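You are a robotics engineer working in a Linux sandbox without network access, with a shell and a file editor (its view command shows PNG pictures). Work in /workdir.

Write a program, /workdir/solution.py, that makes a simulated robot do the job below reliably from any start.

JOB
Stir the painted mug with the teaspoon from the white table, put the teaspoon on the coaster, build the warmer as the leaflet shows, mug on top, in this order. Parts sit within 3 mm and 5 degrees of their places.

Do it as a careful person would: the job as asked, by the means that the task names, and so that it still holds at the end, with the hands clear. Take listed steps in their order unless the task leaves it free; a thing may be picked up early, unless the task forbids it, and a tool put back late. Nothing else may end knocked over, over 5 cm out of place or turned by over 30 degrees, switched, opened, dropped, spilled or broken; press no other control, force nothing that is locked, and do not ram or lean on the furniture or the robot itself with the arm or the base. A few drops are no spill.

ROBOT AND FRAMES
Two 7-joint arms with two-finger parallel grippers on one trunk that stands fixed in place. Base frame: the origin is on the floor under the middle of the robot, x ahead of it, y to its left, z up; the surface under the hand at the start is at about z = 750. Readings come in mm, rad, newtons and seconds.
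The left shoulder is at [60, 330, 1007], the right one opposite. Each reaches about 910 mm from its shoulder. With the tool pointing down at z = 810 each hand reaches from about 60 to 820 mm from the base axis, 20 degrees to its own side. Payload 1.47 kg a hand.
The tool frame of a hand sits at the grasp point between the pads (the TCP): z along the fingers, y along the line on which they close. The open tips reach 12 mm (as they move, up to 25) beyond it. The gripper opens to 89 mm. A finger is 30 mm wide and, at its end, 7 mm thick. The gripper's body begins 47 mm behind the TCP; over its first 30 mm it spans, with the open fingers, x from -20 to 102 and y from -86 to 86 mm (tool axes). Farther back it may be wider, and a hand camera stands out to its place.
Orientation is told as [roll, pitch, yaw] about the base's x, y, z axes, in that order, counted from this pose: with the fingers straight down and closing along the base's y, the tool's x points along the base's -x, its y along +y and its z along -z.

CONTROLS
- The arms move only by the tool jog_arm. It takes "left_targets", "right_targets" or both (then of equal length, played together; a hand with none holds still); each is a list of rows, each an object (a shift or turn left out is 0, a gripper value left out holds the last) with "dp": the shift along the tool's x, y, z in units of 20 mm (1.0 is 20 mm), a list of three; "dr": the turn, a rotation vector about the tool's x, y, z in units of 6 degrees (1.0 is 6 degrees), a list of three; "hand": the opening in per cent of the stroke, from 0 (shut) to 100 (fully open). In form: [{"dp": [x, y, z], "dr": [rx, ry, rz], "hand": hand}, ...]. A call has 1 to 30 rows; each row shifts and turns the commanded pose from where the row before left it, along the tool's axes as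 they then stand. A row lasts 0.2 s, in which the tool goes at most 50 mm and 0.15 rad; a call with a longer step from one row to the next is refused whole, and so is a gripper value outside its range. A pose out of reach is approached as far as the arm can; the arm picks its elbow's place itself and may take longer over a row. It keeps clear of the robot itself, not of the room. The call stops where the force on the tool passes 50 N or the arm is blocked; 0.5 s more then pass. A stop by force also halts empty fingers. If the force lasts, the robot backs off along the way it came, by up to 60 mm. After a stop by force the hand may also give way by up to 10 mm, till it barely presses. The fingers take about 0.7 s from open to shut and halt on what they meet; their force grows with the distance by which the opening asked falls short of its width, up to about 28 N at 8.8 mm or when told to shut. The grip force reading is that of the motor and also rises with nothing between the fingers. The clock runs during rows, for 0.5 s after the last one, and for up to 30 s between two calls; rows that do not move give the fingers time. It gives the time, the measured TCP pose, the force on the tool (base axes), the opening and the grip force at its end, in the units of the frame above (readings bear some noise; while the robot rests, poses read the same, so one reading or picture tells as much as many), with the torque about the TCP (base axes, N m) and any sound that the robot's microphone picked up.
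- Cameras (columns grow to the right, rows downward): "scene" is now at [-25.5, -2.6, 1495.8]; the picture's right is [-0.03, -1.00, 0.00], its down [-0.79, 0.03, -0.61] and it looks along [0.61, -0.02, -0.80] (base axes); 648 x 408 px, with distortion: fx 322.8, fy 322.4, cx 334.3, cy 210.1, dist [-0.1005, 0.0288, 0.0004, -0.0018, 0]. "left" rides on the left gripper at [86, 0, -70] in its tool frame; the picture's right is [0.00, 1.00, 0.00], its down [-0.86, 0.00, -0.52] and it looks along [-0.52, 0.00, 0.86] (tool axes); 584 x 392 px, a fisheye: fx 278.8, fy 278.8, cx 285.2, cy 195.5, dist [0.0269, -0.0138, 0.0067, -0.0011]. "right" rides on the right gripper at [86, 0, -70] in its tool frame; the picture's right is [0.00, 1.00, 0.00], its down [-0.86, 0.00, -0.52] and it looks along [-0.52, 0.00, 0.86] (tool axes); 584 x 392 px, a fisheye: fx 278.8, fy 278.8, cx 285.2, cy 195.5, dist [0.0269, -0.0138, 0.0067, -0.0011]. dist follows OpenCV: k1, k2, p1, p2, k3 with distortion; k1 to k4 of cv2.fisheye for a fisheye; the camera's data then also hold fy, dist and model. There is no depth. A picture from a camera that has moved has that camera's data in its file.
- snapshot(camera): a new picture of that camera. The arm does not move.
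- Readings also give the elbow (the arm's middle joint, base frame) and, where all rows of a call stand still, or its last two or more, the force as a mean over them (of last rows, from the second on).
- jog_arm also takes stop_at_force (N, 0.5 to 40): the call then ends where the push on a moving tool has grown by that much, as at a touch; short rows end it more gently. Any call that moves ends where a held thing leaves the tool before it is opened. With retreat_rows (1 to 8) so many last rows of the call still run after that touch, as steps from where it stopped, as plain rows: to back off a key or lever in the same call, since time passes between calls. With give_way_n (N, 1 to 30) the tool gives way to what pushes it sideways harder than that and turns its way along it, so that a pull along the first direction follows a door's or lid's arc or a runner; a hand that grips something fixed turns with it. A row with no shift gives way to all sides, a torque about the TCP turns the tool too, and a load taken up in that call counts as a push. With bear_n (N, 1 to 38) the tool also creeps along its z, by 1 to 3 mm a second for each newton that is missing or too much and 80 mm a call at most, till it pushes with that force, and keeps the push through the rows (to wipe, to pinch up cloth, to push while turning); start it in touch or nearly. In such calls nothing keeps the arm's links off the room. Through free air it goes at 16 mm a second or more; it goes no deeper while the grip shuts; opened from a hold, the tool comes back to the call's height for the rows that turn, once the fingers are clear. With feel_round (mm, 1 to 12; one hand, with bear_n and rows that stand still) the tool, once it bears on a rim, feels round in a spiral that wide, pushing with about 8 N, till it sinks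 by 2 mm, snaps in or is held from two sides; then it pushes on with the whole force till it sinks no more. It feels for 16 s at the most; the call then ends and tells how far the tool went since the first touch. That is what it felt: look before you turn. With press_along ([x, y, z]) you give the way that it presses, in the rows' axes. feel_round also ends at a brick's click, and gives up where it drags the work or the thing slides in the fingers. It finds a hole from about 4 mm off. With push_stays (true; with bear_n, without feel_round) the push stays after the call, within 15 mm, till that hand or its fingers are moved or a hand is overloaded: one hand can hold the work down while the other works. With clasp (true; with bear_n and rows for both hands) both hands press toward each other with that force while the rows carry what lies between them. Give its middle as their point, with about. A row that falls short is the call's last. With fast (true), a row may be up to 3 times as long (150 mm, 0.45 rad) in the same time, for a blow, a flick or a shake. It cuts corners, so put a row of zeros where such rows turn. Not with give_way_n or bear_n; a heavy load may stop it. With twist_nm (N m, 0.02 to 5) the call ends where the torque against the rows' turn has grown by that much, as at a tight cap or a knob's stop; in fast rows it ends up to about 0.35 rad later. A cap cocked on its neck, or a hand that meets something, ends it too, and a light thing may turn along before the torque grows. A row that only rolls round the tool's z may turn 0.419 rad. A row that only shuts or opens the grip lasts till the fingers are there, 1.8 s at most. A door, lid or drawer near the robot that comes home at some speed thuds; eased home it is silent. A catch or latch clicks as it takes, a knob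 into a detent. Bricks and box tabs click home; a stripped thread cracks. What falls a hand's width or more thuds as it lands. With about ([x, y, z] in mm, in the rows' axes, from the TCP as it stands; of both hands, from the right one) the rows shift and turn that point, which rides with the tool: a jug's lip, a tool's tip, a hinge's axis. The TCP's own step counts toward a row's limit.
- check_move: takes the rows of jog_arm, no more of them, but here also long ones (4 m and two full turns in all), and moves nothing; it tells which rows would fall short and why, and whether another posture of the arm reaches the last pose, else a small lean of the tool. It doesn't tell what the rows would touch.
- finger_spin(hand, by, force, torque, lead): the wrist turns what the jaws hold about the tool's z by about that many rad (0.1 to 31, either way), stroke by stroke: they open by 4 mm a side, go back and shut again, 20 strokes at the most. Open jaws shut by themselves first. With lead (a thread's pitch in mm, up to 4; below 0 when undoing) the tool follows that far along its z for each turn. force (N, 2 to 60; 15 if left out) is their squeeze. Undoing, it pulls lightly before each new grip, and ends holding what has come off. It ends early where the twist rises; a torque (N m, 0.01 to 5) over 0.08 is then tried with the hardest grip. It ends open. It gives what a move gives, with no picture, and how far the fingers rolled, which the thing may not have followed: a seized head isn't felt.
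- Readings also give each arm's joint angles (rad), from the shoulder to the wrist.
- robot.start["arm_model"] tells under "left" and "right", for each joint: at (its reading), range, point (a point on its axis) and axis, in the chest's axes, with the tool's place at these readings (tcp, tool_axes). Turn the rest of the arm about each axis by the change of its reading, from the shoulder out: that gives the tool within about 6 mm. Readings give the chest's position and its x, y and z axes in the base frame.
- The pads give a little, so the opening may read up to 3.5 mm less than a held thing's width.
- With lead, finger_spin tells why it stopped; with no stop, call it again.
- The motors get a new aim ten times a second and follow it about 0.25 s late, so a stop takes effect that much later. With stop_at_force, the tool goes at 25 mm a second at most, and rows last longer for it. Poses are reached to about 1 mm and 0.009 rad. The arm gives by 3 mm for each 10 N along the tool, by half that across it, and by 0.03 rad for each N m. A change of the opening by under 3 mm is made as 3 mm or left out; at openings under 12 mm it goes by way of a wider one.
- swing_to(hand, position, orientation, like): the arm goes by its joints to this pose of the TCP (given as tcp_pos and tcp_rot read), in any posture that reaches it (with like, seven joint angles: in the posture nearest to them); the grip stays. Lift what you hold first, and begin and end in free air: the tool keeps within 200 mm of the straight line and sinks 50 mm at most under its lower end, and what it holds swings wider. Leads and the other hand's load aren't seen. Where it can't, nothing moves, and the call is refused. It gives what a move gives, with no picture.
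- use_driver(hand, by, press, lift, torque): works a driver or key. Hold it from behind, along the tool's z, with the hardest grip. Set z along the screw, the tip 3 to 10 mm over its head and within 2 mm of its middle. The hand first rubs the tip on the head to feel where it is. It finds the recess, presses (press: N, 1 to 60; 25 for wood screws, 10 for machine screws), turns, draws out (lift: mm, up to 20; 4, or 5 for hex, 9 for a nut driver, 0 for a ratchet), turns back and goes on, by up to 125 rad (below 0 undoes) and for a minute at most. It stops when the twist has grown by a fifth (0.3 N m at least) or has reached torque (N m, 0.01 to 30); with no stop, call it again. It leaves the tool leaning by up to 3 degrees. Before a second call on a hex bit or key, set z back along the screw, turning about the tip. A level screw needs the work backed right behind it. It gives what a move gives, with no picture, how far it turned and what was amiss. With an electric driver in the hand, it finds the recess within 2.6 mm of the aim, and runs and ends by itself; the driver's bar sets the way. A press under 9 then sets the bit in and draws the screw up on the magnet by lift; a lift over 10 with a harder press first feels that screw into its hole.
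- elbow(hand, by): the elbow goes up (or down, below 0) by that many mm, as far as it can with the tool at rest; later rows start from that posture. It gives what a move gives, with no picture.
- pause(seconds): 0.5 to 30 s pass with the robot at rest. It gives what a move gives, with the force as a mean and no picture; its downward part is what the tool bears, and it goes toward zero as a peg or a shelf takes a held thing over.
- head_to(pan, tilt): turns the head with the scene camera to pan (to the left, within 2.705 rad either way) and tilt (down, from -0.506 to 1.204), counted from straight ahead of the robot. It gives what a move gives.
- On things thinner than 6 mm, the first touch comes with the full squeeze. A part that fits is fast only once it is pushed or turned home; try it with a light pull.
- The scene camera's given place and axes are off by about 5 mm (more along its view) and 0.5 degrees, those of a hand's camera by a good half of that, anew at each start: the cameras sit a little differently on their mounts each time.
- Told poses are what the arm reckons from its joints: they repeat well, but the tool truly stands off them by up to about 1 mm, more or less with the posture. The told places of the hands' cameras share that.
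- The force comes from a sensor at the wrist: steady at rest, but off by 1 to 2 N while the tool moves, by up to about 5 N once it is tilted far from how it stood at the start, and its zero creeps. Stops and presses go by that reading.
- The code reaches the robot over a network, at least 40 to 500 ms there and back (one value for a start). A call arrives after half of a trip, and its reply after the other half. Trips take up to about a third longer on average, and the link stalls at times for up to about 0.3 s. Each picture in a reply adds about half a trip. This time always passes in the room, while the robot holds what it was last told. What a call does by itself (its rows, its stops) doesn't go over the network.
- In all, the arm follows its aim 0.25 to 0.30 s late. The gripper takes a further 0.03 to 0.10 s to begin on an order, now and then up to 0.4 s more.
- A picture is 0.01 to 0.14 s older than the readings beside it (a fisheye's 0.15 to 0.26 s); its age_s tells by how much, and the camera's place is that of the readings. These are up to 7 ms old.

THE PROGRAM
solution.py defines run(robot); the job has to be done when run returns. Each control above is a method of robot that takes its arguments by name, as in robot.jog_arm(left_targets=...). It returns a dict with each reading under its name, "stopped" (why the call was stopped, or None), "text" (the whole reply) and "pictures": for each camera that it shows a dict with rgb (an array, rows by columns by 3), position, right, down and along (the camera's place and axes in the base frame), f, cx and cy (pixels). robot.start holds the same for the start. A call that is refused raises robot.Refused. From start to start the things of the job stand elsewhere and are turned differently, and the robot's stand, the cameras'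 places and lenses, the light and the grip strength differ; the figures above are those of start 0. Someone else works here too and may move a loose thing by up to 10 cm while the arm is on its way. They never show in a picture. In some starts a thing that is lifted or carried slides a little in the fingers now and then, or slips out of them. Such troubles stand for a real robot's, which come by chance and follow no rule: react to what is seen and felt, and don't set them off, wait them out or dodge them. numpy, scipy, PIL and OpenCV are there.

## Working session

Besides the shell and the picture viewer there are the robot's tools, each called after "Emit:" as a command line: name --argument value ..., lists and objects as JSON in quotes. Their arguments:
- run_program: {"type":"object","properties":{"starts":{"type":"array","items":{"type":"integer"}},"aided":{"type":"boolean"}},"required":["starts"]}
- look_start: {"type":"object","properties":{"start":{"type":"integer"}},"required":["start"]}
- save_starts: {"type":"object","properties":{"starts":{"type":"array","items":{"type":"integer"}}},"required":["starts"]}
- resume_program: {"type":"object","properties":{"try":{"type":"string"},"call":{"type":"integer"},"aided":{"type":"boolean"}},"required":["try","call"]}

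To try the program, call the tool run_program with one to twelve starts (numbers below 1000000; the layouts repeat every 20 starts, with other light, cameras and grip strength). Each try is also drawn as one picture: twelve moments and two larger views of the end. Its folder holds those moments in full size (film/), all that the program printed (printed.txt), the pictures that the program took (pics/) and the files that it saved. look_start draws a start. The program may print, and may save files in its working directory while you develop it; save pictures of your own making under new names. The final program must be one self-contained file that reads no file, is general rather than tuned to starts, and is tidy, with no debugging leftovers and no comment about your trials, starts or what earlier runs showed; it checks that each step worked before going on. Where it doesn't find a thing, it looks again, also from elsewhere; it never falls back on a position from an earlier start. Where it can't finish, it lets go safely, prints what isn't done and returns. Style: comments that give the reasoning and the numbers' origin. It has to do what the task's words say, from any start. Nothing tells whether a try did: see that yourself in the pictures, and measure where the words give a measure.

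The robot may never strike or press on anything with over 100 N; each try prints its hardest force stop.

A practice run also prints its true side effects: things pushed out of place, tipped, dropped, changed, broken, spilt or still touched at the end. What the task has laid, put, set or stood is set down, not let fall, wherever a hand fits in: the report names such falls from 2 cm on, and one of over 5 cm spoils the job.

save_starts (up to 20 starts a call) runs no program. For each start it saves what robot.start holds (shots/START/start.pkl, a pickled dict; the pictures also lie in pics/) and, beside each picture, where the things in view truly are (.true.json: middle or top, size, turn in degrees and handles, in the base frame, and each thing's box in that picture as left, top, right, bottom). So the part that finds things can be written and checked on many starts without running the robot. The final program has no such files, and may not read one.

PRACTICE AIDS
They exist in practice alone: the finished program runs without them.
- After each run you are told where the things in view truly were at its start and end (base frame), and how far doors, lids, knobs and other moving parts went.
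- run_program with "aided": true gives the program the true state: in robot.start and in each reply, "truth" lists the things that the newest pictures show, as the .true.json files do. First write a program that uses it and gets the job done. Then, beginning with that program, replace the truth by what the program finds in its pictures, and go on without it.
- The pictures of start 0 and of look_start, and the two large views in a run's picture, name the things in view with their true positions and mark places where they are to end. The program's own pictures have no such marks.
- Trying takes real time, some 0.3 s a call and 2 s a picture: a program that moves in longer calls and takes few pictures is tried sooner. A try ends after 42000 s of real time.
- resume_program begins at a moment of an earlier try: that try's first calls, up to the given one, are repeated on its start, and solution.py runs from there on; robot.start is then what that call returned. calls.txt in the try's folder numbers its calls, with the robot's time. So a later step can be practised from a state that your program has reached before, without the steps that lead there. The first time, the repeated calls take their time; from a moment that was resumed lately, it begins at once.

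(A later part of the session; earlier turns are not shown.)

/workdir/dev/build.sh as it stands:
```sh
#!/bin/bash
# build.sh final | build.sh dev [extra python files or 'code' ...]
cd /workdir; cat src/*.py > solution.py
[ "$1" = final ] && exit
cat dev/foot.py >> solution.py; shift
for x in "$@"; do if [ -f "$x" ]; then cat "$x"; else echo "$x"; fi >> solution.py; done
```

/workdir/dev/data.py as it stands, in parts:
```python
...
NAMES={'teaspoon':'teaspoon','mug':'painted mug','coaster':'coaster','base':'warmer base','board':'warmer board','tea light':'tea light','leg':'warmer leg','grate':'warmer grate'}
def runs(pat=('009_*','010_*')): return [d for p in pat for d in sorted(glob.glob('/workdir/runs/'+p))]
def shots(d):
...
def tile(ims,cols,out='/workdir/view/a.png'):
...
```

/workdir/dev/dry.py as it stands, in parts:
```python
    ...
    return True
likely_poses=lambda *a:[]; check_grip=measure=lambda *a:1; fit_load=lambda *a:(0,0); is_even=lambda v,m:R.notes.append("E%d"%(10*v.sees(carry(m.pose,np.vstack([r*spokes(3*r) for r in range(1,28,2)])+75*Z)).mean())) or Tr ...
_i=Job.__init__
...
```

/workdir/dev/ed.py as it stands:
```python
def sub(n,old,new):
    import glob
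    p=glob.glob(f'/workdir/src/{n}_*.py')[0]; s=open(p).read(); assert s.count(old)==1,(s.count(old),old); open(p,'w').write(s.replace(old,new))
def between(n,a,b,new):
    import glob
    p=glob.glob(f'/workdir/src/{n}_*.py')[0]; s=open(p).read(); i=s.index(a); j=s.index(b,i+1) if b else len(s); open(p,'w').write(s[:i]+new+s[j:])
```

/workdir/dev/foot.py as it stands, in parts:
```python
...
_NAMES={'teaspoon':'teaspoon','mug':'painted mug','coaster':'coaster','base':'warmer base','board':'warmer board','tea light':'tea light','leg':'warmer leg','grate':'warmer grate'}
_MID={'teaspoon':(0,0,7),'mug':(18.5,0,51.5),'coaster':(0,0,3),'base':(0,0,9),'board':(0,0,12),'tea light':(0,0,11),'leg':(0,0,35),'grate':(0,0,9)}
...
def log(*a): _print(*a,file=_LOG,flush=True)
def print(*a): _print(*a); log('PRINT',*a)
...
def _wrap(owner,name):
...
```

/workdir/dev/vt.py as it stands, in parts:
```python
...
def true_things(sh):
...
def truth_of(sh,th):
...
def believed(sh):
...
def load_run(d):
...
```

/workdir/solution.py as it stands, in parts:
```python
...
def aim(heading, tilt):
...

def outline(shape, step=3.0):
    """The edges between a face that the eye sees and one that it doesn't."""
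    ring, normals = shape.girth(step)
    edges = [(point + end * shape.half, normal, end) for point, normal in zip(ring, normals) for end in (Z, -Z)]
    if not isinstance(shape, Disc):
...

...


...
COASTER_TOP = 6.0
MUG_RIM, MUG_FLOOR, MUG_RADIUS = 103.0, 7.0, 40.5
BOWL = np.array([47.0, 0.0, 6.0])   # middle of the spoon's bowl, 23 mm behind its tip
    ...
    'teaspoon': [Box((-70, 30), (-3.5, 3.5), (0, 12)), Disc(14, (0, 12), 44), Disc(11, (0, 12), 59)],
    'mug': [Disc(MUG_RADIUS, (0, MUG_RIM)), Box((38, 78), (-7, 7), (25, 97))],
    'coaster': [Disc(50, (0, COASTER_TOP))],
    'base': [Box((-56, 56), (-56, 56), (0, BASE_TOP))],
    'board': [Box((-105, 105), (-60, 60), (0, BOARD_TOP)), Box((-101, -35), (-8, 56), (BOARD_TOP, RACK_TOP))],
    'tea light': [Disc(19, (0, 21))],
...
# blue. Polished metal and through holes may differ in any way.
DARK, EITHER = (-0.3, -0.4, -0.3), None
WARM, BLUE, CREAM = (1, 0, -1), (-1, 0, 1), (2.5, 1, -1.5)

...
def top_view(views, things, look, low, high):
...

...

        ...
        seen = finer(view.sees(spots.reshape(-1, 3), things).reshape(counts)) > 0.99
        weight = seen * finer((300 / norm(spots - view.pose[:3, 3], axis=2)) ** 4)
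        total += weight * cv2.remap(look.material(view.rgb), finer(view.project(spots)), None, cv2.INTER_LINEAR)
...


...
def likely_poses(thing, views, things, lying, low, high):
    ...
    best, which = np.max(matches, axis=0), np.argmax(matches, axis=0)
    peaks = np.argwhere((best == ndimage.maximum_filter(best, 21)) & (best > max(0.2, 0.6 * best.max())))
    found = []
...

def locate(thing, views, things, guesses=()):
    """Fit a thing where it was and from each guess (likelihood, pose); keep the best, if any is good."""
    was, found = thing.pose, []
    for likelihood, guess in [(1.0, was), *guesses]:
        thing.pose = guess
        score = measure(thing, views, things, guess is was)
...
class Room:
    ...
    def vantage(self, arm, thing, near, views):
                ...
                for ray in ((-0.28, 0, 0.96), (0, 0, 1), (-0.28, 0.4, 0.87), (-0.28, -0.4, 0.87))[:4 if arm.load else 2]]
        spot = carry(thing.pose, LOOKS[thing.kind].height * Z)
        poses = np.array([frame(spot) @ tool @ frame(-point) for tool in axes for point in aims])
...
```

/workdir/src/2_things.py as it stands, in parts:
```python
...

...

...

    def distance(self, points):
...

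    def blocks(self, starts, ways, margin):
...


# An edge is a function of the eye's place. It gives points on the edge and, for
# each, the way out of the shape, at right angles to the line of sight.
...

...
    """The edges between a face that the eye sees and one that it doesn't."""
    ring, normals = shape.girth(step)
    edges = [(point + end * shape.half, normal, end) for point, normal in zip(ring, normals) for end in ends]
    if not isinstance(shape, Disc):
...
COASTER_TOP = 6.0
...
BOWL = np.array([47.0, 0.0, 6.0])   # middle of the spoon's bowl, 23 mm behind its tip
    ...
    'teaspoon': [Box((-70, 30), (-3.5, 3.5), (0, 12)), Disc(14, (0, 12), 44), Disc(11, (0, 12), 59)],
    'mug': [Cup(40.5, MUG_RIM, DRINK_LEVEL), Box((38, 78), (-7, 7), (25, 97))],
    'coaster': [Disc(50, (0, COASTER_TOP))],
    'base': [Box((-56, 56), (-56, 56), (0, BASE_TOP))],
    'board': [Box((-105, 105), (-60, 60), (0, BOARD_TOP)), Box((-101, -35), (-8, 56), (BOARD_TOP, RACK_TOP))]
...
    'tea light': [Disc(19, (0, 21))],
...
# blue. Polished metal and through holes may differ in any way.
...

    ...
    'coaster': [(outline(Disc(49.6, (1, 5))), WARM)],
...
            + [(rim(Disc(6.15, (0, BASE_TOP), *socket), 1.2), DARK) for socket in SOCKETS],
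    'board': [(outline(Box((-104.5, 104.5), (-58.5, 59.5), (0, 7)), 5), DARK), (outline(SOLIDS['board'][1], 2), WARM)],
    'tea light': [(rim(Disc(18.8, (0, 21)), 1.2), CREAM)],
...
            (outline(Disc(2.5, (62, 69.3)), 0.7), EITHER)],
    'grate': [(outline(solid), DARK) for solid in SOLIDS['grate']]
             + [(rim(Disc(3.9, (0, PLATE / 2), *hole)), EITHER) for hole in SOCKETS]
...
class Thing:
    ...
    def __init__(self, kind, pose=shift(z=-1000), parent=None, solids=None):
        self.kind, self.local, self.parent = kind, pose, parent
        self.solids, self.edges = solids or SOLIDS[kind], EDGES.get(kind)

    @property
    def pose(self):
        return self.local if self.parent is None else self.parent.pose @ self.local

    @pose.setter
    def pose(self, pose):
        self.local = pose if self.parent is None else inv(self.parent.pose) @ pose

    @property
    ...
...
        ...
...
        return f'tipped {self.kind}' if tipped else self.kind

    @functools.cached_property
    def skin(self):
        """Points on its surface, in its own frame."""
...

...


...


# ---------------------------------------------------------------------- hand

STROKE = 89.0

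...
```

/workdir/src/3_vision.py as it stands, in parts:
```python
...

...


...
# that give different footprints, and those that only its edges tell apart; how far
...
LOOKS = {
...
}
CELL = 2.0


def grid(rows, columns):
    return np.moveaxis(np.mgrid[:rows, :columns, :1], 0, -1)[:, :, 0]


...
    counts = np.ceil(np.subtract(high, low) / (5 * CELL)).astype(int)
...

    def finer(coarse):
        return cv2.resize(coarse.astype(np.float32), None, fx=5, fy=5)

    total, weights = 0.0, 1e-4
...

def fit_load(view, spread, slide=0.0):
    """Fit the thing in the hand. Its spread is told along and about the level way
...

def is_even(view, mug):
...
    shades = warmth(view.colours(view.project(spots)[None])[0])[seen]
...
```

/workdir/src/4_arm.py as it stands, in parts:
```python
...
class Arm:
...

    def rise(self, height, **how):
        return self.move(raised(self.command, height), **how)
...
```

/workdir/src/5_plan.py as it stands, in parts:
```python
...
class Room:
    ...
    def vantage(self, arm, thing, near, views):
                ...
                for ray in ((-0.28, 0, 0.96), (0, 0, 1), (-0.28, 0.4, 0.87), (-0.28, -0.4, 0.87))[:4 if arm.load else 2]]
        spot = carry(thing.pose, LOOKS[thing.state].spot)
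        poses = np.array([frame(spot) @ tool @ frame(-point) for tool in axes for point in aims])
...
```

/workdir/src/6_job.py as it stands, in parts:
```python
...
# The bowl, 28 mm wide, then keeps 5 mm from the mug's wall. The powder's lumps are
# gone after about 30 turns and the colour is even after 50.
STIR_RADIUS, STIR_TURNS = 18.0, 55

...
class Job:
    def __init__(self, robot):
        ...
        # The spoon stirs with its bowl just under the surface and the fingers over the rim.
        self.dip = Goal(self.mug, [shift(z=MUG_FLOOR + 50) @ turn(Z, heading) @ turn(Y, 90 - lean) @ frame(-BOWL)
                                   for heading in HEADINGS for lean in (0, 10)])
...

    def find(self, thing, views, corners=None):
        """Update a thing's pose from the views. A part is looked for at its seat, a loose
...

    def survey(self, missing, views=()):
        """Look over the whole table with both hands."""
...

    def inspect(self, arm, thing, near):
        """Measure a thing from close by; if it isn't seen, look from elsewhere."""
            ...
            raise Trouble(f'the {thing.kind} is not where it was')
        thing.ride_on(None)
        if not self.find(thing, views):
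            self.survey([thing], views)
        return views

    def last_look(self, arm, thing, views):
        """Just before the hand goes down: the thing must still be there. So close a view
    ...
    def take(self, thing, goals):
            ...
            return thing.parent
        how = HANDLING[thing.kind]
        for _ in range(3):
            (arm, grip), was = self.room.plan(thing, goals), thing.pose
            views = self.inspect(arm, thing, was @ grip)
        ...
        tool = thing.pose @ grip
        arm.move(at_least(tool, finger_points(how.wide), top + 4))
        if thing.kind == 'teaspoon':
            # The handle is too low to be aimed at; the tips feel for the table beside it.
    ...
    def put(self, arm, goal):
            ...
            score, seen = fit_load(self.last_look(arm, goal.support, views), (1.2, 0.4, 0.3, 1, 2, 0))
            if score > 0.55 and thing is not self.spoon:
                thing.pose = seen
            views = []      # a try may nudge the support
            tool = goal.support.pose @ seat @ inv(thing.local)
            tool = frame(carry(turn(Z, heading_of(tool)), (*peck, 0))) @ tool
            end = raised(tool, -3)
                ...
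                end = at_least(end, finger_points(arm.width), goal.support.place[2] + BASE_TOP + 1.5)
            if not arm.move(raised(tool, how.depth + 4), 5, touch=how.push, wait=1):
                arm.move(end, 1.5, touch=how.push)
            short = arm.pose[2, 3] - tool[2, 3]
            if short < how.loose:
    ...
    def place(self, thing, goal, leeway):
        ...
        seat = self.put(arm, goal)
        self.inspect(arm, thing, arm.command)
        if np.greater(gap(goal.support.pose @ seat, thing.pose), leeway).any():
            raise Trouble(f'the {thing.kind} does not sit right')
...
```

View /workdir/view/a.png

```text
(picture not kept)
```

```bash
cd /workdir && python3 - <<'E'
exec(open('/workdir/dev/ed.py').read())
# ---- things
sub(2,'''# An edge is a function''','''class Cup(Disc):
    """A cylinder that is hollow down to the drink's surface."""

    def __init__(self, radius, height, level):
        super().__init__(radius, (0, height))
        self.hollow = Disc(radius - 3, (level, 3 * height))

    def distance(self, points):
        return np.maximum(super().distance(points), -self.hollow.distance(points))

    def blocks(self, starts, ways, margin):
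        at_rim = starts + ways * (2 * self.half[2] - starts[:, 2:]) / (ways[:, 2:] + 1e-9)
        return super().blocks(starts, ways, margin) & (self.hollow.distance(np.array([starts, at_rim])) > 0).any(0)


# An edge is a function''')
sub(2,"def outline(shape, step=3.0):","def outline(shape, step=3.0, ends=(Z, -Z)):")
sub(2,"for end in (Z, -Z)]","for end in ends]")
sub(2,"MUG_RIM, MUG_FLOOR, MUG_RADIUS = 103.0, 7.0, 40.5","MUG_RIM, DRINK_LEVEL = 103.0, 75.0")
sub(2,"Disc(MUG_RADIUS, (0, MUG_RIM))","Cup(40.5, MUG_RIM, DRINK_LEVEL)")
sub(2,"(BOARD_TOP, RACK_TOP))],","(BOARD_TOP, RACK_TOP))]\n             + [Box((-5, 95), (y - 4, y + 4), (BOARD_TOP, RAIL_TOP)) for y in (25, -25)],")
sub(2,'''DARK, EITHER = (-0.3, -0.4, -0.3), None
WARM, BLUE, CREAM = (1, 0, -1), (-1, 0, 1), (2.5, 1, -1.5)''','''DARK, LIGHT, EITHER = (-0.3, -0.4, -0.3), (0.3, 0.4, 0.3), None
WARM, BLUE, BROWN, CREAM = (1, 0, -1), (-1, 0, 1), (0.3, -0.3, -1), (2.5, 1, -1.5)''')
between(2,"    'base': [(outline","    'board': [(outline",'''    'base': [(outline(Box((-55.8, 55.8), (-55.8, 55.8), (1.2, BASE_TOP))), BROWN), (rim(Disc(20, (0, BASE_TOP)), 3), DARK)]
            + [(rim(Disc(6.15, (0, BASE_TOP), *socket), 1.2), DARK) for socket in SOCKETS],
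''')
between(2,"    'leg': [(tube","    'grate': [(outline",'''    # A leg's foot counts only against something darker, or a socket's far rim would pass for it.
    'leg': [(tube([(0, 0, 1, 6), (0, 0, 61, 6)], 3), EITHER), (tube([(0, 0, 62, 2.5), (0, 0, 69, 2.5)], 1), EITHER),
            (outline(Disc(6, (0.7, 61.5)), 0.7, [Z]), EITHER), (outline(Disc(6, (0.7, 61.5)), 0.7, [-Z]), LIGHT),
            (outline(Disc(2.5, (62, 69.3)), 0.7), EITHER)],
''')
sub(2,'''    @functools.cached_property
    def skin(self):''','''    @property
    def state(self):
        """Its kind, and whether it is far from the way that it usually stands or lies."""
        tipped = self.kind in ('leg', 'teaspoon') and abs(self.pose[2, 2]) < 0.7
        return 'tipped ' * tipped + self.kind

    @functools.cached_property
    def skin(self):'''.replace("'tipped ' * tipped + self.kind","f'tipped {self.kind}' if tipped else self.kind"))
sub(2,'''

# ---------------------------------------------------------------------- hand''','''

def ground(points, things):
    """The height of what lies under each point: the table, or something flat on it."""
    height = np.full(points.shape[:-1], TABLE)
    for thing in things:
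        if thing.kind not in ('mug', 'leg', 'teaspoon'):
            own = carry(inv(thing.pose), points)
            for solid in thing.solids:
                top = thing.place[2] + solid.middle[2] + solid.half[2]
                height = np.maximum(height, top * (solid.beside(own - solid.middle) < -1))
    return height


def at_rest(thing, pose, things):
    """How a thing comes to lie from a pose: as low as it can, if need be across an edge."""
    middle = frame(carry(pose, thing.skin.mean(0)))
    tilts = np.array([(x, y, 0) for x in range(-24, 25, 6) for y in range(-24, 25, 6) if np.hypot(x, y) < 26])
    poses = middle @ np.array([turn(tilt, 1) for tilt in tilts]) @ inv(middle) @ pose
    skins = carry(poses, np.vstack([solid.skin(6) for solid in thing.solids]))
    lifts = (ground(skins, things) - skins[..., 2]).max(1)
    best = np.argmin(lifts + norm(tilts, axis=1) / 30)
    return raised(poses[best], lifts[best])


# ---------------------------------------------------------------------- hand''')
# ---- vision
between(3,"# How each kind is searched for","def fit_load(",'''def busy(rgb):
    """A standing leg mirrors what it stands on; only its top shows, as fine detail."""
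    shade = np.log(rgb[..., 1] + 0.2)
    return ramp(ndimage.uniform_filter(abs(shade - cv2.GaussianBlur(shade, (0, 0), 2)), 5), 0.008, 0.035)


# How each kind is searched for: the spot and the material that stand out; the turns
# that give different footprints, and those that only its edges tell apart; how far
# off a first guess may be; the least score of a true fit; and how it lies.
Look = collections.namedtuple('Look', 'spot material turns twins spread least lying', defaults=[np.eye(4)])
LOOKS = {
    'base': Look(14 * Z, wood, range(-42, 48, 6), [0], (3, 3, 1, 0, 0, 4), 0.55),
    'coaster': Look(4 * Z, wood, [0], [0], (3, 3, 1, 0, 0, 0), 0.7),
    'board': Look(10 * Z, dark, range(0, 180, 5), [0, 180], (3, 3, 1, 0, 0, 3), 0.5),
    'grate': Look(PLATE * Z, black, range(0, 90, 6), [0, 90], (3, 3, 3, 3, 3, 3), 0.45),
    'mug': Look(102 * Z, blue, [0], range(0, 360, 15), (3, 3, 1, 0, 0, 5), 0.38),
    'tea light': Look(21 * Z, wax, [0], [0], (3, 3, 3, 10, 10, 0), 0.6),
    'teaspoon': Look(7 * Z, steel, range(0, 360, 4), [0, 180], (3, 3, 1, 0, 1, 4), 0.45),
    'leg': Look(64 * Z, busy, [0], [0], (1.5, 1.5, 0.7, 0.3, 0.3, 0), 0.45),
    'tipped leg': Look(31 * Z, steel, range(0, 180, 6), [0, 180], (3, 3, 2, 0, 3, 4), 0.45,
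                       shift(-31, 0, 6) @ turn(Y, 90)),
    'tipped teaspoon': Look(-45 * X + 2 * Z, None, [], [], (3, 3, 3, 6, 6, 10), 0.45, turn(Y, 90)),
}
CELL = 2.0


def grid(rows, columns):
    return np.moveaxis(np.mgrid[:rows, :columns, :1], 0, -1)[:, :, 0]


def top_view(views, screens, below, look, low, high):
    """The material's likeness between two corners, at its height over the table and
    the things `below`, as a mean of all views that see a spot; near views count most."""
    counts = np.ceil(np.subtract(high, low) / (5 * CELL)).astype(int)
    spots = np.append(low, TABLE) + 5 * CELL * (grid(*counts) + (0.4, 0.4, 0))
    spots[..., 2] = ground(spots, below) + carry(look.lying, look.spot)[2]

    def finer(coarse):
        return cv2.resize(coarse.astype(np.float32), None, fx=5, fy=5)

    total, weights = 0.0, 1e-4
    for view in views:
        seen = finer(view.sees(spots.reshape(-1, 3), screens).reshape(counts)) > 0.99
        weight = seen * finer((300 / np.maximum(norm(spots - view.pose[:3, 3], axis=2), 250)) ** 4)
        total += weight * cv2.remap(look.material(view.rgb), finer(view.project(spots)), None, cv2.INTER_LINEAR)
        weights += weight
    return total / weights


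def likely_poses(thing, look, views, things, low, high):
    """The few places where a top view best matches the thing's footprint: a list of (likelihood, pose)."""
    others, skin = [other for other in things if other is not thing], carry(look.lying, thing.skin)
    below = others if thing.kind in HANDLING else []    # only what is carried comes onto other things
    top = top_view(views, [other for other in others if other.kind == 'mug'], below, look, low, high)
    size = int((norm(skin[:, :2], axis=1).max() + 24) / CELL)
    spots = CELL * (grid(2 * size + 1, 2 * size + 1) - (size, size, 0))
    matches, fringes = [], []
    for degrees in look.turns:
        if thing.kind == 'mug':
            outside = abs(norm(spots, axis=2) - 39.5) - 1.5     # only its rim is blue
        else:
            outside = Thing(thing.kind, turn(Z, degrees) @ look.lying).distance(spots + (skin[:, 2].min() + 2.5) * Z)
        matches.append(sum(cv2.filter2D(image, -1, part / part.sum(), borderType=cv2.BORDER_CONSTANT)
                           for image, part in ((top, outside < 0), (1 - top, abs(outside - 6.5) < 3.5))) - 1)
        fringes.append(np.argwhere(abs(outside - 20) < 2) - size)
    best, which = np.max(matches, axis=0), np.argmax(matches, axis=0)
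    peaks = np.argwhere((best == ndimage.maximum_filter(best, 15)) & (best > max(0.2, 0.5 * best.max())))
    found = []
    for i, j in peaks:
        # A thing ends at its footprint; a shadow or an edge that looks like it runs on.
        runs_on = ndimage.map_coordinates(top, (fringes[which[i, j]] + (i, j)).T, order=0, cval=1).max()
        found.append((best[i, j] - runs_on / 2, shift(*(low + CELL * np.array([i, j])), TABLE), look.turns[which[i, j]]))
    return [(likelihood, at_rest(thing, place @ turn(Z, degrees + twin) @ look.lying, below))
            for likelihood, place, degrees in sorted(found, key=lambda one: -one[0])[:max(3, 16 // len(look.twins))]
            for twin in look.twins]


def measure(thing, views, things, known=True):
    """Fit a thing. One picture tells its height and tilt badly, so these stay close to what is known."""
    look = LOOKS[thing.state]
    spread = np.minimum(look.spread, (3, 3, 1, 2, 2, 5)) if known else look.spread
    return fit(thing, views, things, spread, thing.pose @ frame(look.spot, look.lying[:3, :3].T))


def locate(thing, views, things, guesses=(), faith=1.0):
    """Fit a thing where it was, which is as likely as `faith`, and from each guess
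    (likelihood, pose); keep the best, if any is good and not some other thing."""
    was, found = thing.pose, []
    for likelihood, guess in [(faith, was), *guesses]:
        thing.pose = guess
        score, look = measure(thing, views, things, guess is was), LOOKS[thing.state]
        spot = carry(thing.pose, look.spot)
        if score > look.least and all(other.distance(spot) > 3 for other in things if other.kind == 'leg' and other is not thing):
            # Hidden edges count as much as wrong ones, which score about 0.25.
            seen = max(view.share(thing, things) for view in views)
            found.append(((score - 0.25) * seen + likelihood / 2, thing.pose))
    thing.pose = max(found, key=lambda pair: pair[0])[1] if found else was
    return bool(found)


''')
between(3,"def is_even(",None,'''def is_even(view, mug):
    """Whether the drink has one colour. The patch of powder is warmer than the rest by 0.5
    at first and by 0.07 when it is nearly gone; grain makes 0.02."""
    spots = carry(mug.pose, np.vstack([radius * spokes(3 * radius) for radius in range(1, 28, 2)]) + DRINK_LEVEL * Z)
    seen = view.sees(spots, [mug])
    shades = warmth(view.colours(view.project(spots)[None])[0])[seen]
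    return seen.mean() > 0.5 and np.percentile(shades, 98) - np.median(shades) < 0.045
''')
sub(5,"LOOKS[thing.kind].height * Z","LOOKS[thing.state].spot")
E
cat > /tmp/r1.py <<'E'
exec(open('/workdir/dev/vt.py').read())
for d,ns in(('016_start104',None),('016_start108',None),('016_start109',None),('016_start114',('310','325','328'))):
    sh,arms=load_run('/workdir/runs/'+d); L=open('/workdir/runs/'+d+'/log.txt').read()
    if ns: S=[s for s in sh if s['name'][-5:-2] in ns]
    else: i=int(L[L.index('slipped'):].split('snap ')[1].split()[0]); S=sh[i:i+3]
    T,th=believed(S[0]); vs=[arms[s['side']].view(s) for s in S]; t0=time.time(); out=[]
    for st in('leg','tipped leg'):
        for m,P in likely_poses(th,LOOKS[st],vs,T,S[0]['things'][S[0]['tag'][1]][1][:2,3]-220,S[0]['things'][S[0]['tag'][1]][1][:2,3]+220):
            th.pose=P; sc=measure(th,vs,T,False); tr=truth_of(S[0],th); seen=max(v.share(th,T) for v in vs)
            if all(o.distance(carry(th.pose,LOOKS[st].spot))>3 for o in T if o.kind=='leg' and o is not th): out.append((st,m,sc,seen,(sc-.25)*seen+m/2,norm(carry(th.pose,MID['leg'])-tr.centre),*th.place))
    print(d,len(out),'%.1fs'%(time.time()-t0))
    for o in sorted(out,key=lambda o:-o[2])[:5]: print('  ',o[0],np.array(o[1:]))
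E
python3 /tmp/r1.py
```

```text
016_start104 31 1.9s
   tipped leg [   0.1     0.46    0.64    0.19   33.01  612.53 -122.82  766.73]
   tipped leg [   0.15    0.46    0.62    0.2    75.76  624.9  -117.53  767.03]
   tipped leg [  -0.08    0.38    1.      0.09   78.57  737.24 -131.73  759.49]
   tipped leg [  -0.      0.36    1.      0.11   21.42  696.89 -144.35  773.81]
   leg [  0.12   0.35   1.     0.16  85.78 673.52  79.01 772.91]
016_start108 32 1.8s
   tipped leg [ -0.1    0.43   0.88   0.11 137.8  718.5  297.42 773.36]
   tipped leg [ -0.12   0.33   0.73  -0.    46.07 614.9  301.78 763.77]
   tipped leg [ -0.06   0.32   0.89   0.03  18.85 536.54 303.84 779.18]
   tipped leg [ -0.06   0.27   0.98  -0.01  22.95 533.92 362.8  779.84]
   leg [  0.04   0.27   0.95   0.03  14.54 591.33 301.87 775.65]
016_start109 27 1.4s
   tipped leg [ -0.07   0.34   1.     0.05 155.06 658.77 188.24 752.13]
   leg [  0.01   0.33   0.78   0.07 227.56 687.17 -55.25 752.6 ]
   tipped leg [ -0.11   0.31   0.89  -0.   134.49 684.51  47.3  775.91]
   tipped leg [ -0.04   0.28   1.     0.   194.64 707.26  37.44 758.71]
   tipped leg [ -0.04   0.27   1.    -0.01 195.82 676.74 -25.31 757.16]
016_start114 32 1.7s
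   tipped leg [   0.04    0.58    0.74    0.27  121.59  708.85 -281.43  759.3 ]
   tipped leg [   0.01    0.45    1.      0.2     8.23  644.94 -207.71  784.92]
   tipped leg [   0.04    0.39    0.68    0.12  108.97  692.72 -334.47  764.14]
   tipped leg [  0.1    0.36   0.82   0.14  22.68 748.03 -80.21 774.22]
   tipped leg [   0.1     0.35    0.61    0.11   31.57  699.55 -116.82  782.18]
```

```bash
cd /workdir && cat > /tmp/r2.py <<'E'
exec(open('/workdir/dev/vt.py').read())
ims=[]
for d,ns,Ps in(('016_start104',('227','230','233'),[shift(578,73,758)]),('016_start114',('310','325','328'),[shift(620,-209,774)@turn(Z,h)@turn(Y,90)@shift(z=-35) for h in range(0,360,6)])):
    sh,arms=load_run('/workdir/runs/'+d); S=[s for s in sh if s['name'][-5:-2] in ns]
    T,th=believed(S[0]); vs=[arms[s['side']].view(s) for s in S]; out=[]
    for P in Ps: th.pose=P; out.append((measure(th,vs,T,False),th.pose))
    sc,P=max(out,key=lambda o:o[0]); per=[]
    for v in vs: th.pose=P; per.append(fit(th,[v],T,[.01]*6))
    print(d,sc,np.array(per),P[:3,3],P[:3,2])
    lk=LOOKS[th.state]; c=carry(P,lk.spot)[:2]; O=[t for t in T if t is not th]
    for V in [[v] for v in vs]+[vs]: ims.append(cv2.resize((top_view(V,[],O,lk,c-120,c+120)*255).astype(np.uint8),None,fx=2,fy=2)[...,None].repeat(3,2))
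tile(ims,4)
E
python3 /tmp/r2.py
```

```text
016_start104 0.6877624909779532 [0.75 0.62 0.7 ] [578.56  73.33 758.8 ] [ 0. -0.  1.]
016_start114 0.5374376398413775 [0.56 0.57 0.49] [ 584.72 -208.73  775.46] [ 1.    0.01 -0.01]
```

View /workdir/view/a.png

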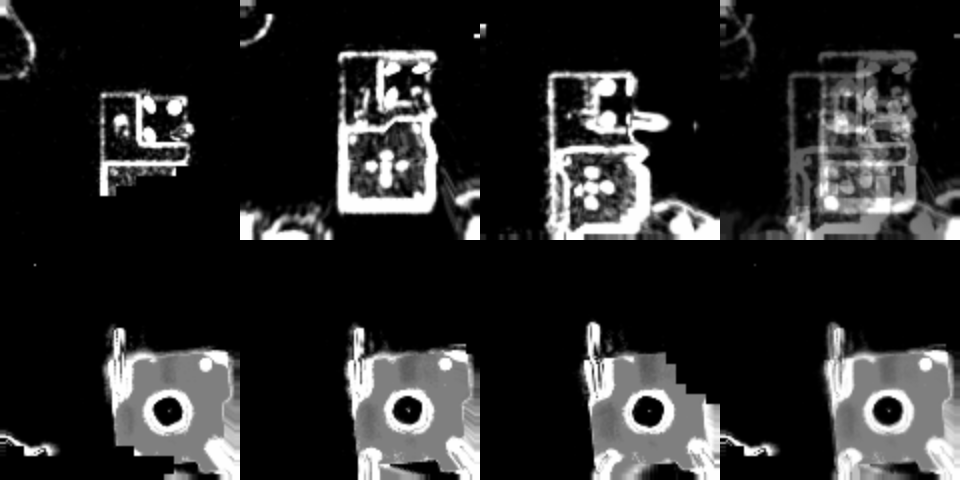

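```bash
cd /workdir && python3 - <<'E'
exec(open('/workdir/dev/ed.py').read())
sub(2,"        self.solids, self.edges = solids or SOLIDS[kind], EDGES.get(kind)\n","        self.solids, self.edges = solids or SOLIDS[kind], EDGES.get(kind)\n        self.lost = False       # then its pose only tells where to begin the search\n")
sub(4,"""    def rise(self, height, **how):""",'''    def approach(self, pose, touch):
        """Go to a pose by the readings, since the command drifts from them by a mm or two."""
        for _ in range(3):
            self.command = self.pose
            if gap(pose, self.pose)[0] > 0.5 and self.move(pose, 5, touch, wait=1):
                return True
        self.command = self.pose
        return False

    def rise(self, height, **how):''')
sub(4,"            thing.ride_on(None)\n","            thing.ride_on(None)\n            thing.lost = True\n")
sub(6,"""# gone after about 30 turns and the colour is even after 50.
STIR_RADIUS, STIR_TURNS = 18.0, 55""","""# gone after about 25 turns and the colour is even after 40.
STIR_RADIUS, STIR_TURNS = 18.0, 45""")
sub(6,"shift(z=MUG_FLOOR + 50)","shift(z=DRINK_LEVEL - 18)")
between(6,"    def find(self","    def survey(",'''    def guesses(self, thing, views, corners):
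        """Where a loose thing may be: a list of (likelihood, pose)."""
        if thing.kind == 'leg':
            holes = [self.board.pose @ shift(*hole, BOARD_TOP) for hole in RACK_HOLES]
            holes += [self.base.pose @ shift(*socket, BASE_FLOOR) for socket in SOCKETS]
            return [(0.5, hole) for hole in holes] + likely_legs(thing, views, self.things, *corners) if thing.lost else []
        guesses = likely_poses(thing, views, self.things, *corners)
        if thing is self.spoon and thing.lost:      # in the mug, leaning on the rim
            guesses += [(0.5, self.mug.pose @ turn(Z, heading) @ shift(36, 0, MUG_RIM) @ turn(Y, 90 + lean) @ shift(along, 0, -2))
                        for heading in range(0, 360, 10) for lean, along in ((20, 34), (32, 44))]
        return guesses

    def find(self, thing, views, corners=None):
        """Update a thing's pose from the views. A part is looked for at its seat, a loose
        thing also between two corners, or as far round as someone may have moved it."""
        guesses = []
        if thing.parent is None:
            guesses = self.guesses(thing, views, corners or (thing.place[:2] - 220, thing.place[:2] + 220))
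        else:
            self.find(thing.parent, views)
        found = locate(thing, views, self.things, guesses)
        if found:
            thing.lost = False
            self.room.claim(thing)
        return found

''')
between(6,"    def inspect(self","    def last_look(",'''    def inspect(self, arm, thing, near, least=1):
        """Measure a thing from close by, in at least so many views; if it isn't seen, look from elsewhere."""
        views = []
        while len(views) < least + 2:
            self.room.travel(arm, self.room.vantage(arm, thing, near, views))
            views.append(arm.look())
            check_grip(views[-1])
            if len(views) >= least and self.find(thing, views):
                return views
        if arm.load is not None:
            raise Trouble(f'the {thing.kind} is not where it was')
        thing.ride_on(None)
        thing.lost = True
        if not self.find(thing, views):
            self.survey([thing], views)
        return views

''')
sub(6,"""        how = HANDLING[thing.kind]
        for _ in range(3):
""","""        if thing.lost:      # it takes several views to tell how high and which way it has come to lie
            thing.pose = at_rest(thing, thing.pose, self.things)
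            arm = min(self.arms, key=lambda arm: gap(arm.pose, thing.pose)[0])
            self.inspect(arm, thing, arm.command, 3)
        how = HANDLING[thing.kind]
        for _ in range(3):
""")
sub(6,"""        arm.move(at_least(tool, finger_points(how.wide), top + 4))
        if thing.kind == 'teaspoon':""","""        arm.approach(at_least(tool, finger_points(how.wide), top + 4), 4)
        if thing.state == 'teaspoon':""")
sub(6,"""            if not arm.move(raised(tool, how.depth + 4), 5, touch=how.push, wait=1):
                arm.move(end, 1.5, touch=how.push)
""","""            if not arm.approach(raised(tool, how.depth + 3), how.push):
                arm.move(end, 1.5, touch=how.push)
            if how.loose <= arm.pose[2, 3] - tool[2, 3] < how.depth - 2:    # it has entered, but rubs
                arm.move(end, 1.5, touch=2 * how.push)
""")
sub(6,"""            if score > 0.55 and thing is not self.spoon:
                thing.pose = seen
            views = []      # a try may nudge the support
            tool = goal.support.pose @ seat @ inv(thing.local)
""","""            if score < 0.55 or thing is self.spoon:
                seen = thing.pose
            views = []      # a try may nudge the support
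            tool = goal.support.pose @ seat @ inv(seen) @ arm.pose
""")
sub(6,"self.inspect(arm, thing, arm.command)\n        if np.greater","self.inspect(arm, thing, arm.command, 2)\n        if np.greater")
sub(2,"lifts = (ground(skins, things) - skins[..., 2]).max(1)","lifts = (ground(skins, [other for other in things if other is not thing]) - skins[..., 2]).max(1)")
between(3,"def busy(","# How each kind","")
sub(3,"Look(64 * Z, busy, [0], [0],","Look(50 * Z, None, [], [],")
sub(3,"""Look(31 * Z, steel, range(0, 180, 6), [0, 180], (3, 3, 2, 0, 3, 4), 0.45,
                       shift(-31, 0, 6) @ turn(Y, 90)),""","Look(31 * Z, None, [], [], (4, 2, 2, 0, 3, 3), 0.45, turn(Y, 90)),")
sub(3,"def likely_poses(thing, look, views, things, low, high):","def likely_poses(thing, views, things, low, high):")
sub(3,"others, skin = [other for other in things if other is not thing], carry(look.lying, thing.skin)","look, others = LOOKS[thing.kind], [other for other in things if other is not thing]")
sub(3,"norm(skin[:, :2], axis=1)","norm(thing.skin[:, :2], axis=1)")
sub(3,"Thing(thing.kind, turn(Z, degrees) @ look.lying).distance(spots + (skin[:, 2].min() + 2.5) * Z)","Thing(thing.kind, turn(Z, degrees)).distance(spots + 2.5 * Z)")
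sub(3,"carry(look.lying, look.spot)[2]","look.spot[2]")
sub(3,"finer((300 / np.maximum(norm(spots - view.pose[:3, 3], axis=2), 250)) ** 4)","finer((300 / norm(spots - view.pose[:3, 3], axis=2)) ** 4)")
sub(3,"ndimage.maximum_filter(best, 15)) & (best > max(0.2, 0.5 * best.max())))","ndimage.maximum_filter(best, 21)) & (best > max(0.2, 0.6 * best.max())))")
between(3,"    return [(likelihood, at_rest","def measure(",'''    return [(likelihood, at_rest(thing, place @ turn(Z, degrees + twin), below))
            for likelihood, place, degrees in sorted(found, key=lambda one: -one[0])[:4] for twin in look.twins]


def likely_legs(thing, views, things, low, high):
    return []


''')
between(3,"def locate(","        thing.pose = guess",'''def locate(thing, views, things, guesses=()):
    """Fit a thing where it was and from each guess (likelihood, pose); keep the best, if any is good."""
    was, found = thing.pose, []
    for likelihood, guess in [(0.0 if thing.lost else 1.0, was), *guesses]:
''')
sub(3,"""        spot = carry(thing.pose, look.spot)
        if score > look.least and all(other.distance(spot) > 3 for other in things if other.kind == 'leg' and other is not thing):
""","""        fellows = [other for other in things if other.kind == thing.kind and other is not thing]
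        if score > look.least and all(other.distance(carry(thing.pose, look.spot)) > 3 for other in fellows):
""")
E
cat > dev/inject.py <<'E'
# practice only: let the load go at some row of the next travel (_DROP[0] = share of the way)
_DROP=[None]; _RNG=[]
@_wrap(Job,'__init__')
def _(old,s,robot): old(s,robot); _RNG[:]=[np.random.default_rng(int(robot.start['pictures']['left']['rgb'].sum()))]
@_wrap(Arm,'jog')
def _(old,s,poses,touch=None,**more):
    if _DROP[0] is None or s.load is None or len(poses)<9 or touch: return old(s,poses,touch,**more)
    k=int(_DROP[0]*(len(poses)-2)); _DROP[0]=None; poses=poses[:k+4]; rows=s.rows(poses); rows[s.side+'_targets'][k]['hand']=(s.width+4)/.89
    log('INJECT',s.load.kind,k); s.reply=s.call('jog_arm',**rows); s.command=poses[-1]; s.set_opening(0); log('DID NOT FALL'); return False
E
cat > dev/dropset.py <<'E'
def _steps(s):
    yield lambda:s.survey(s.on_table)
    def drop(th,goal):
        arm=s.take(th,[goal]); _DROP[0]=_RNG[0].uniform(.05,1)**1.3
        try: s.bring(arm,goal,60); arm.let_go()
        except Trouble as e: log(e)
        _DROP[0]=None; arm.let_go(); s.room.withdraw(arm); th.pose=at_rest(th,th.pose,s.things); thing=th; views=[]; near=arm.command
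        def inspect(thing): views.append(arm.look()); _SHOTS[-1]['tag'].append('dropped')
        for _ in range(3): s.room.travel(arm,s.room.vantage(arm,th,near,views)); inspect(th)
        c=[t for x in _SHOTS[-3:] for t in x['truth'] if t['name']==_NAMES[th.kind] and all(o is th or o.kind!=th.kind or norm(carry(o.pose,_MID[o.kind])-t['centre'])>6 for o in s.things)]
        log('DROPPED',th.kind,th.place,c and (c[0]['centre'],c[0]['tilt']))
        th.pose=frame(c[0]['centre'])@turn(Z,c[0]['yaw'])@turn(Y,90*(c[0]['tilt']>45 and th.kind=='leg'))@frame(-np.array(_MID[th.kind])) if c else shift(z=-1000)
    seat=lambda x,y:Goal(s.base,[shift(x,y,4)@turn(Z,h) for h in HEADINGS],[s.base])
    for th,g in [(s.spoon,s.lay),(s.light,seat(0,0))]+[(l,seat(*k)) for l,k in zip(s.legs,SOCKETS)]+[(s.grate,Goal(s.base,[shift(z=66)@turn(Z,h) for h in(0,90,180,270)]))]:
        yield functools.partial(drop,th,g)
Job.steps=_steps
E
sed -i 's/^likely_poses=lambda/likely_legs=likely_poses=lambda/' dev/dry.py; python3 dev/dry.py 3 | cut -c1-100; cat > /tmp/s4.py <<'E'
exec(open('/workdir/dev/vt.py').read())
R=collections.defaultdict(list); t0=time.time()
for d in runs(sys.argv[1:]):
    sh,arms=load_run(d); S=[s for s in sh if s['tag']=='survey'][:6]; vs=[arms[s['side']].view(s) for s in S]
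    TT={t.kind:t for s in S for t in true_things(s)}; J=Job.__new__(Job); _A=Arm; Arm=lambda *a:0; J.__init__(None); Arm=_A
    for th in J.on_table:
        ok=J.find(th,vs,WHOLE_TABLE); k=th.kind
        if k not in TT: continue
        e=norm(carry(th.pose,MID[k])-TT[k].centre); n={'base':4}.get(k,1); dy=wrap((bearing(th.pose[:3,0])-bearing(TT[k].pose[:3,0]))*n)/n*(k not in('coaster','tea light')); dt=angle(th.pose[:3,2],Z)-TT[k].tilt
        R[k].append((e,abs(dy),abs(dt)))
        if not ok or e>4.5 or abs(dy)>5 or abs(dt)>6: print(d[-12:],k,ok,np.array([e,dy,dt]))
for k in R: print(k,len(R[k]),np.median(R[k],0),np.max(R[k],0))
print(time.time()-t0)
E
cp /tmp/s4.py dev/survey_test.py; python3 dev/survey_test.py '016_*' & python3 dev/survey_test.py '010_*' > /tmp/o2; wait; cat /tmp/o2
```

```text
3 sim 485 cpu 17 tea10 tea10 mug10 mug4 mug10 E10 coa10 coa6 tea10 lig10 lig10 bas9 bas7 lig10 leg7 
mug 12 [1.49 0.4  0.  ] [2.61 1.21 0.  ]
base 12 [2.   0.13 0.  ] [3.21 0.56 0.  ]
coaster 12 [1.6 0.  0. ] [2.52 0.   0.  ]
board 12 [1.82 0.14 0.  ] [3.12 0.56 0.  ]
tea light 12 [2.22 0.   2.01] [4.04 0.   3.59]
teaspoon 12 [1.53 0.61 0.58] [3.12 0.97 0.94]
142.17610907554626
/010_start25 tea light True [4.92 0.   0.14]
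mug 12 [1.72 0.26 0.  ] [3.43 2.35 0.  ]
base 12 [1.97 0.16 0.  ] [3.75 0.56 0.  ]
coaster 12 [1.86 0.   0.  ] [3.43 0.   0.  ]
board 12 [2.19 0.2  0.  ] [3.77 0.71 0.  ]
tea light 12 [2.29 0.   2.22] [4.92 0.   3.93]
teaspoon 12 [2.   0.49 0.55] [2.89 1.7  1.21]
142.0733036994934
```

```bash
cd /workdir && python3 - <<'E'
exec(open('/workdir/dev/ed.py').read())
between(3,"        found.append((best[i, j] - runs_on","def likely_legs(",'''        found.append((best[i, j] - runs_on / 2,
                      shift(*(low + CELL * np.array([i, j])), TABLE) @ turn(Z, look.turns[which[i, j]])))
    found = [(likelihood, at_rest(thing, pose, below)) for likelihood, pose in sorted(found, key=lambda one: -one[0])[:4]]
    return [(likelihood, pose @ turn(Z, twin)) for likelihood, pose in found for twin in look.twins]


''')
E
dev/build.sh dev dev/inject.py dev/dropset.py; python3 -c "import ast;ast.parse(open('solution.py').read())"
```

```text
(no output)
```

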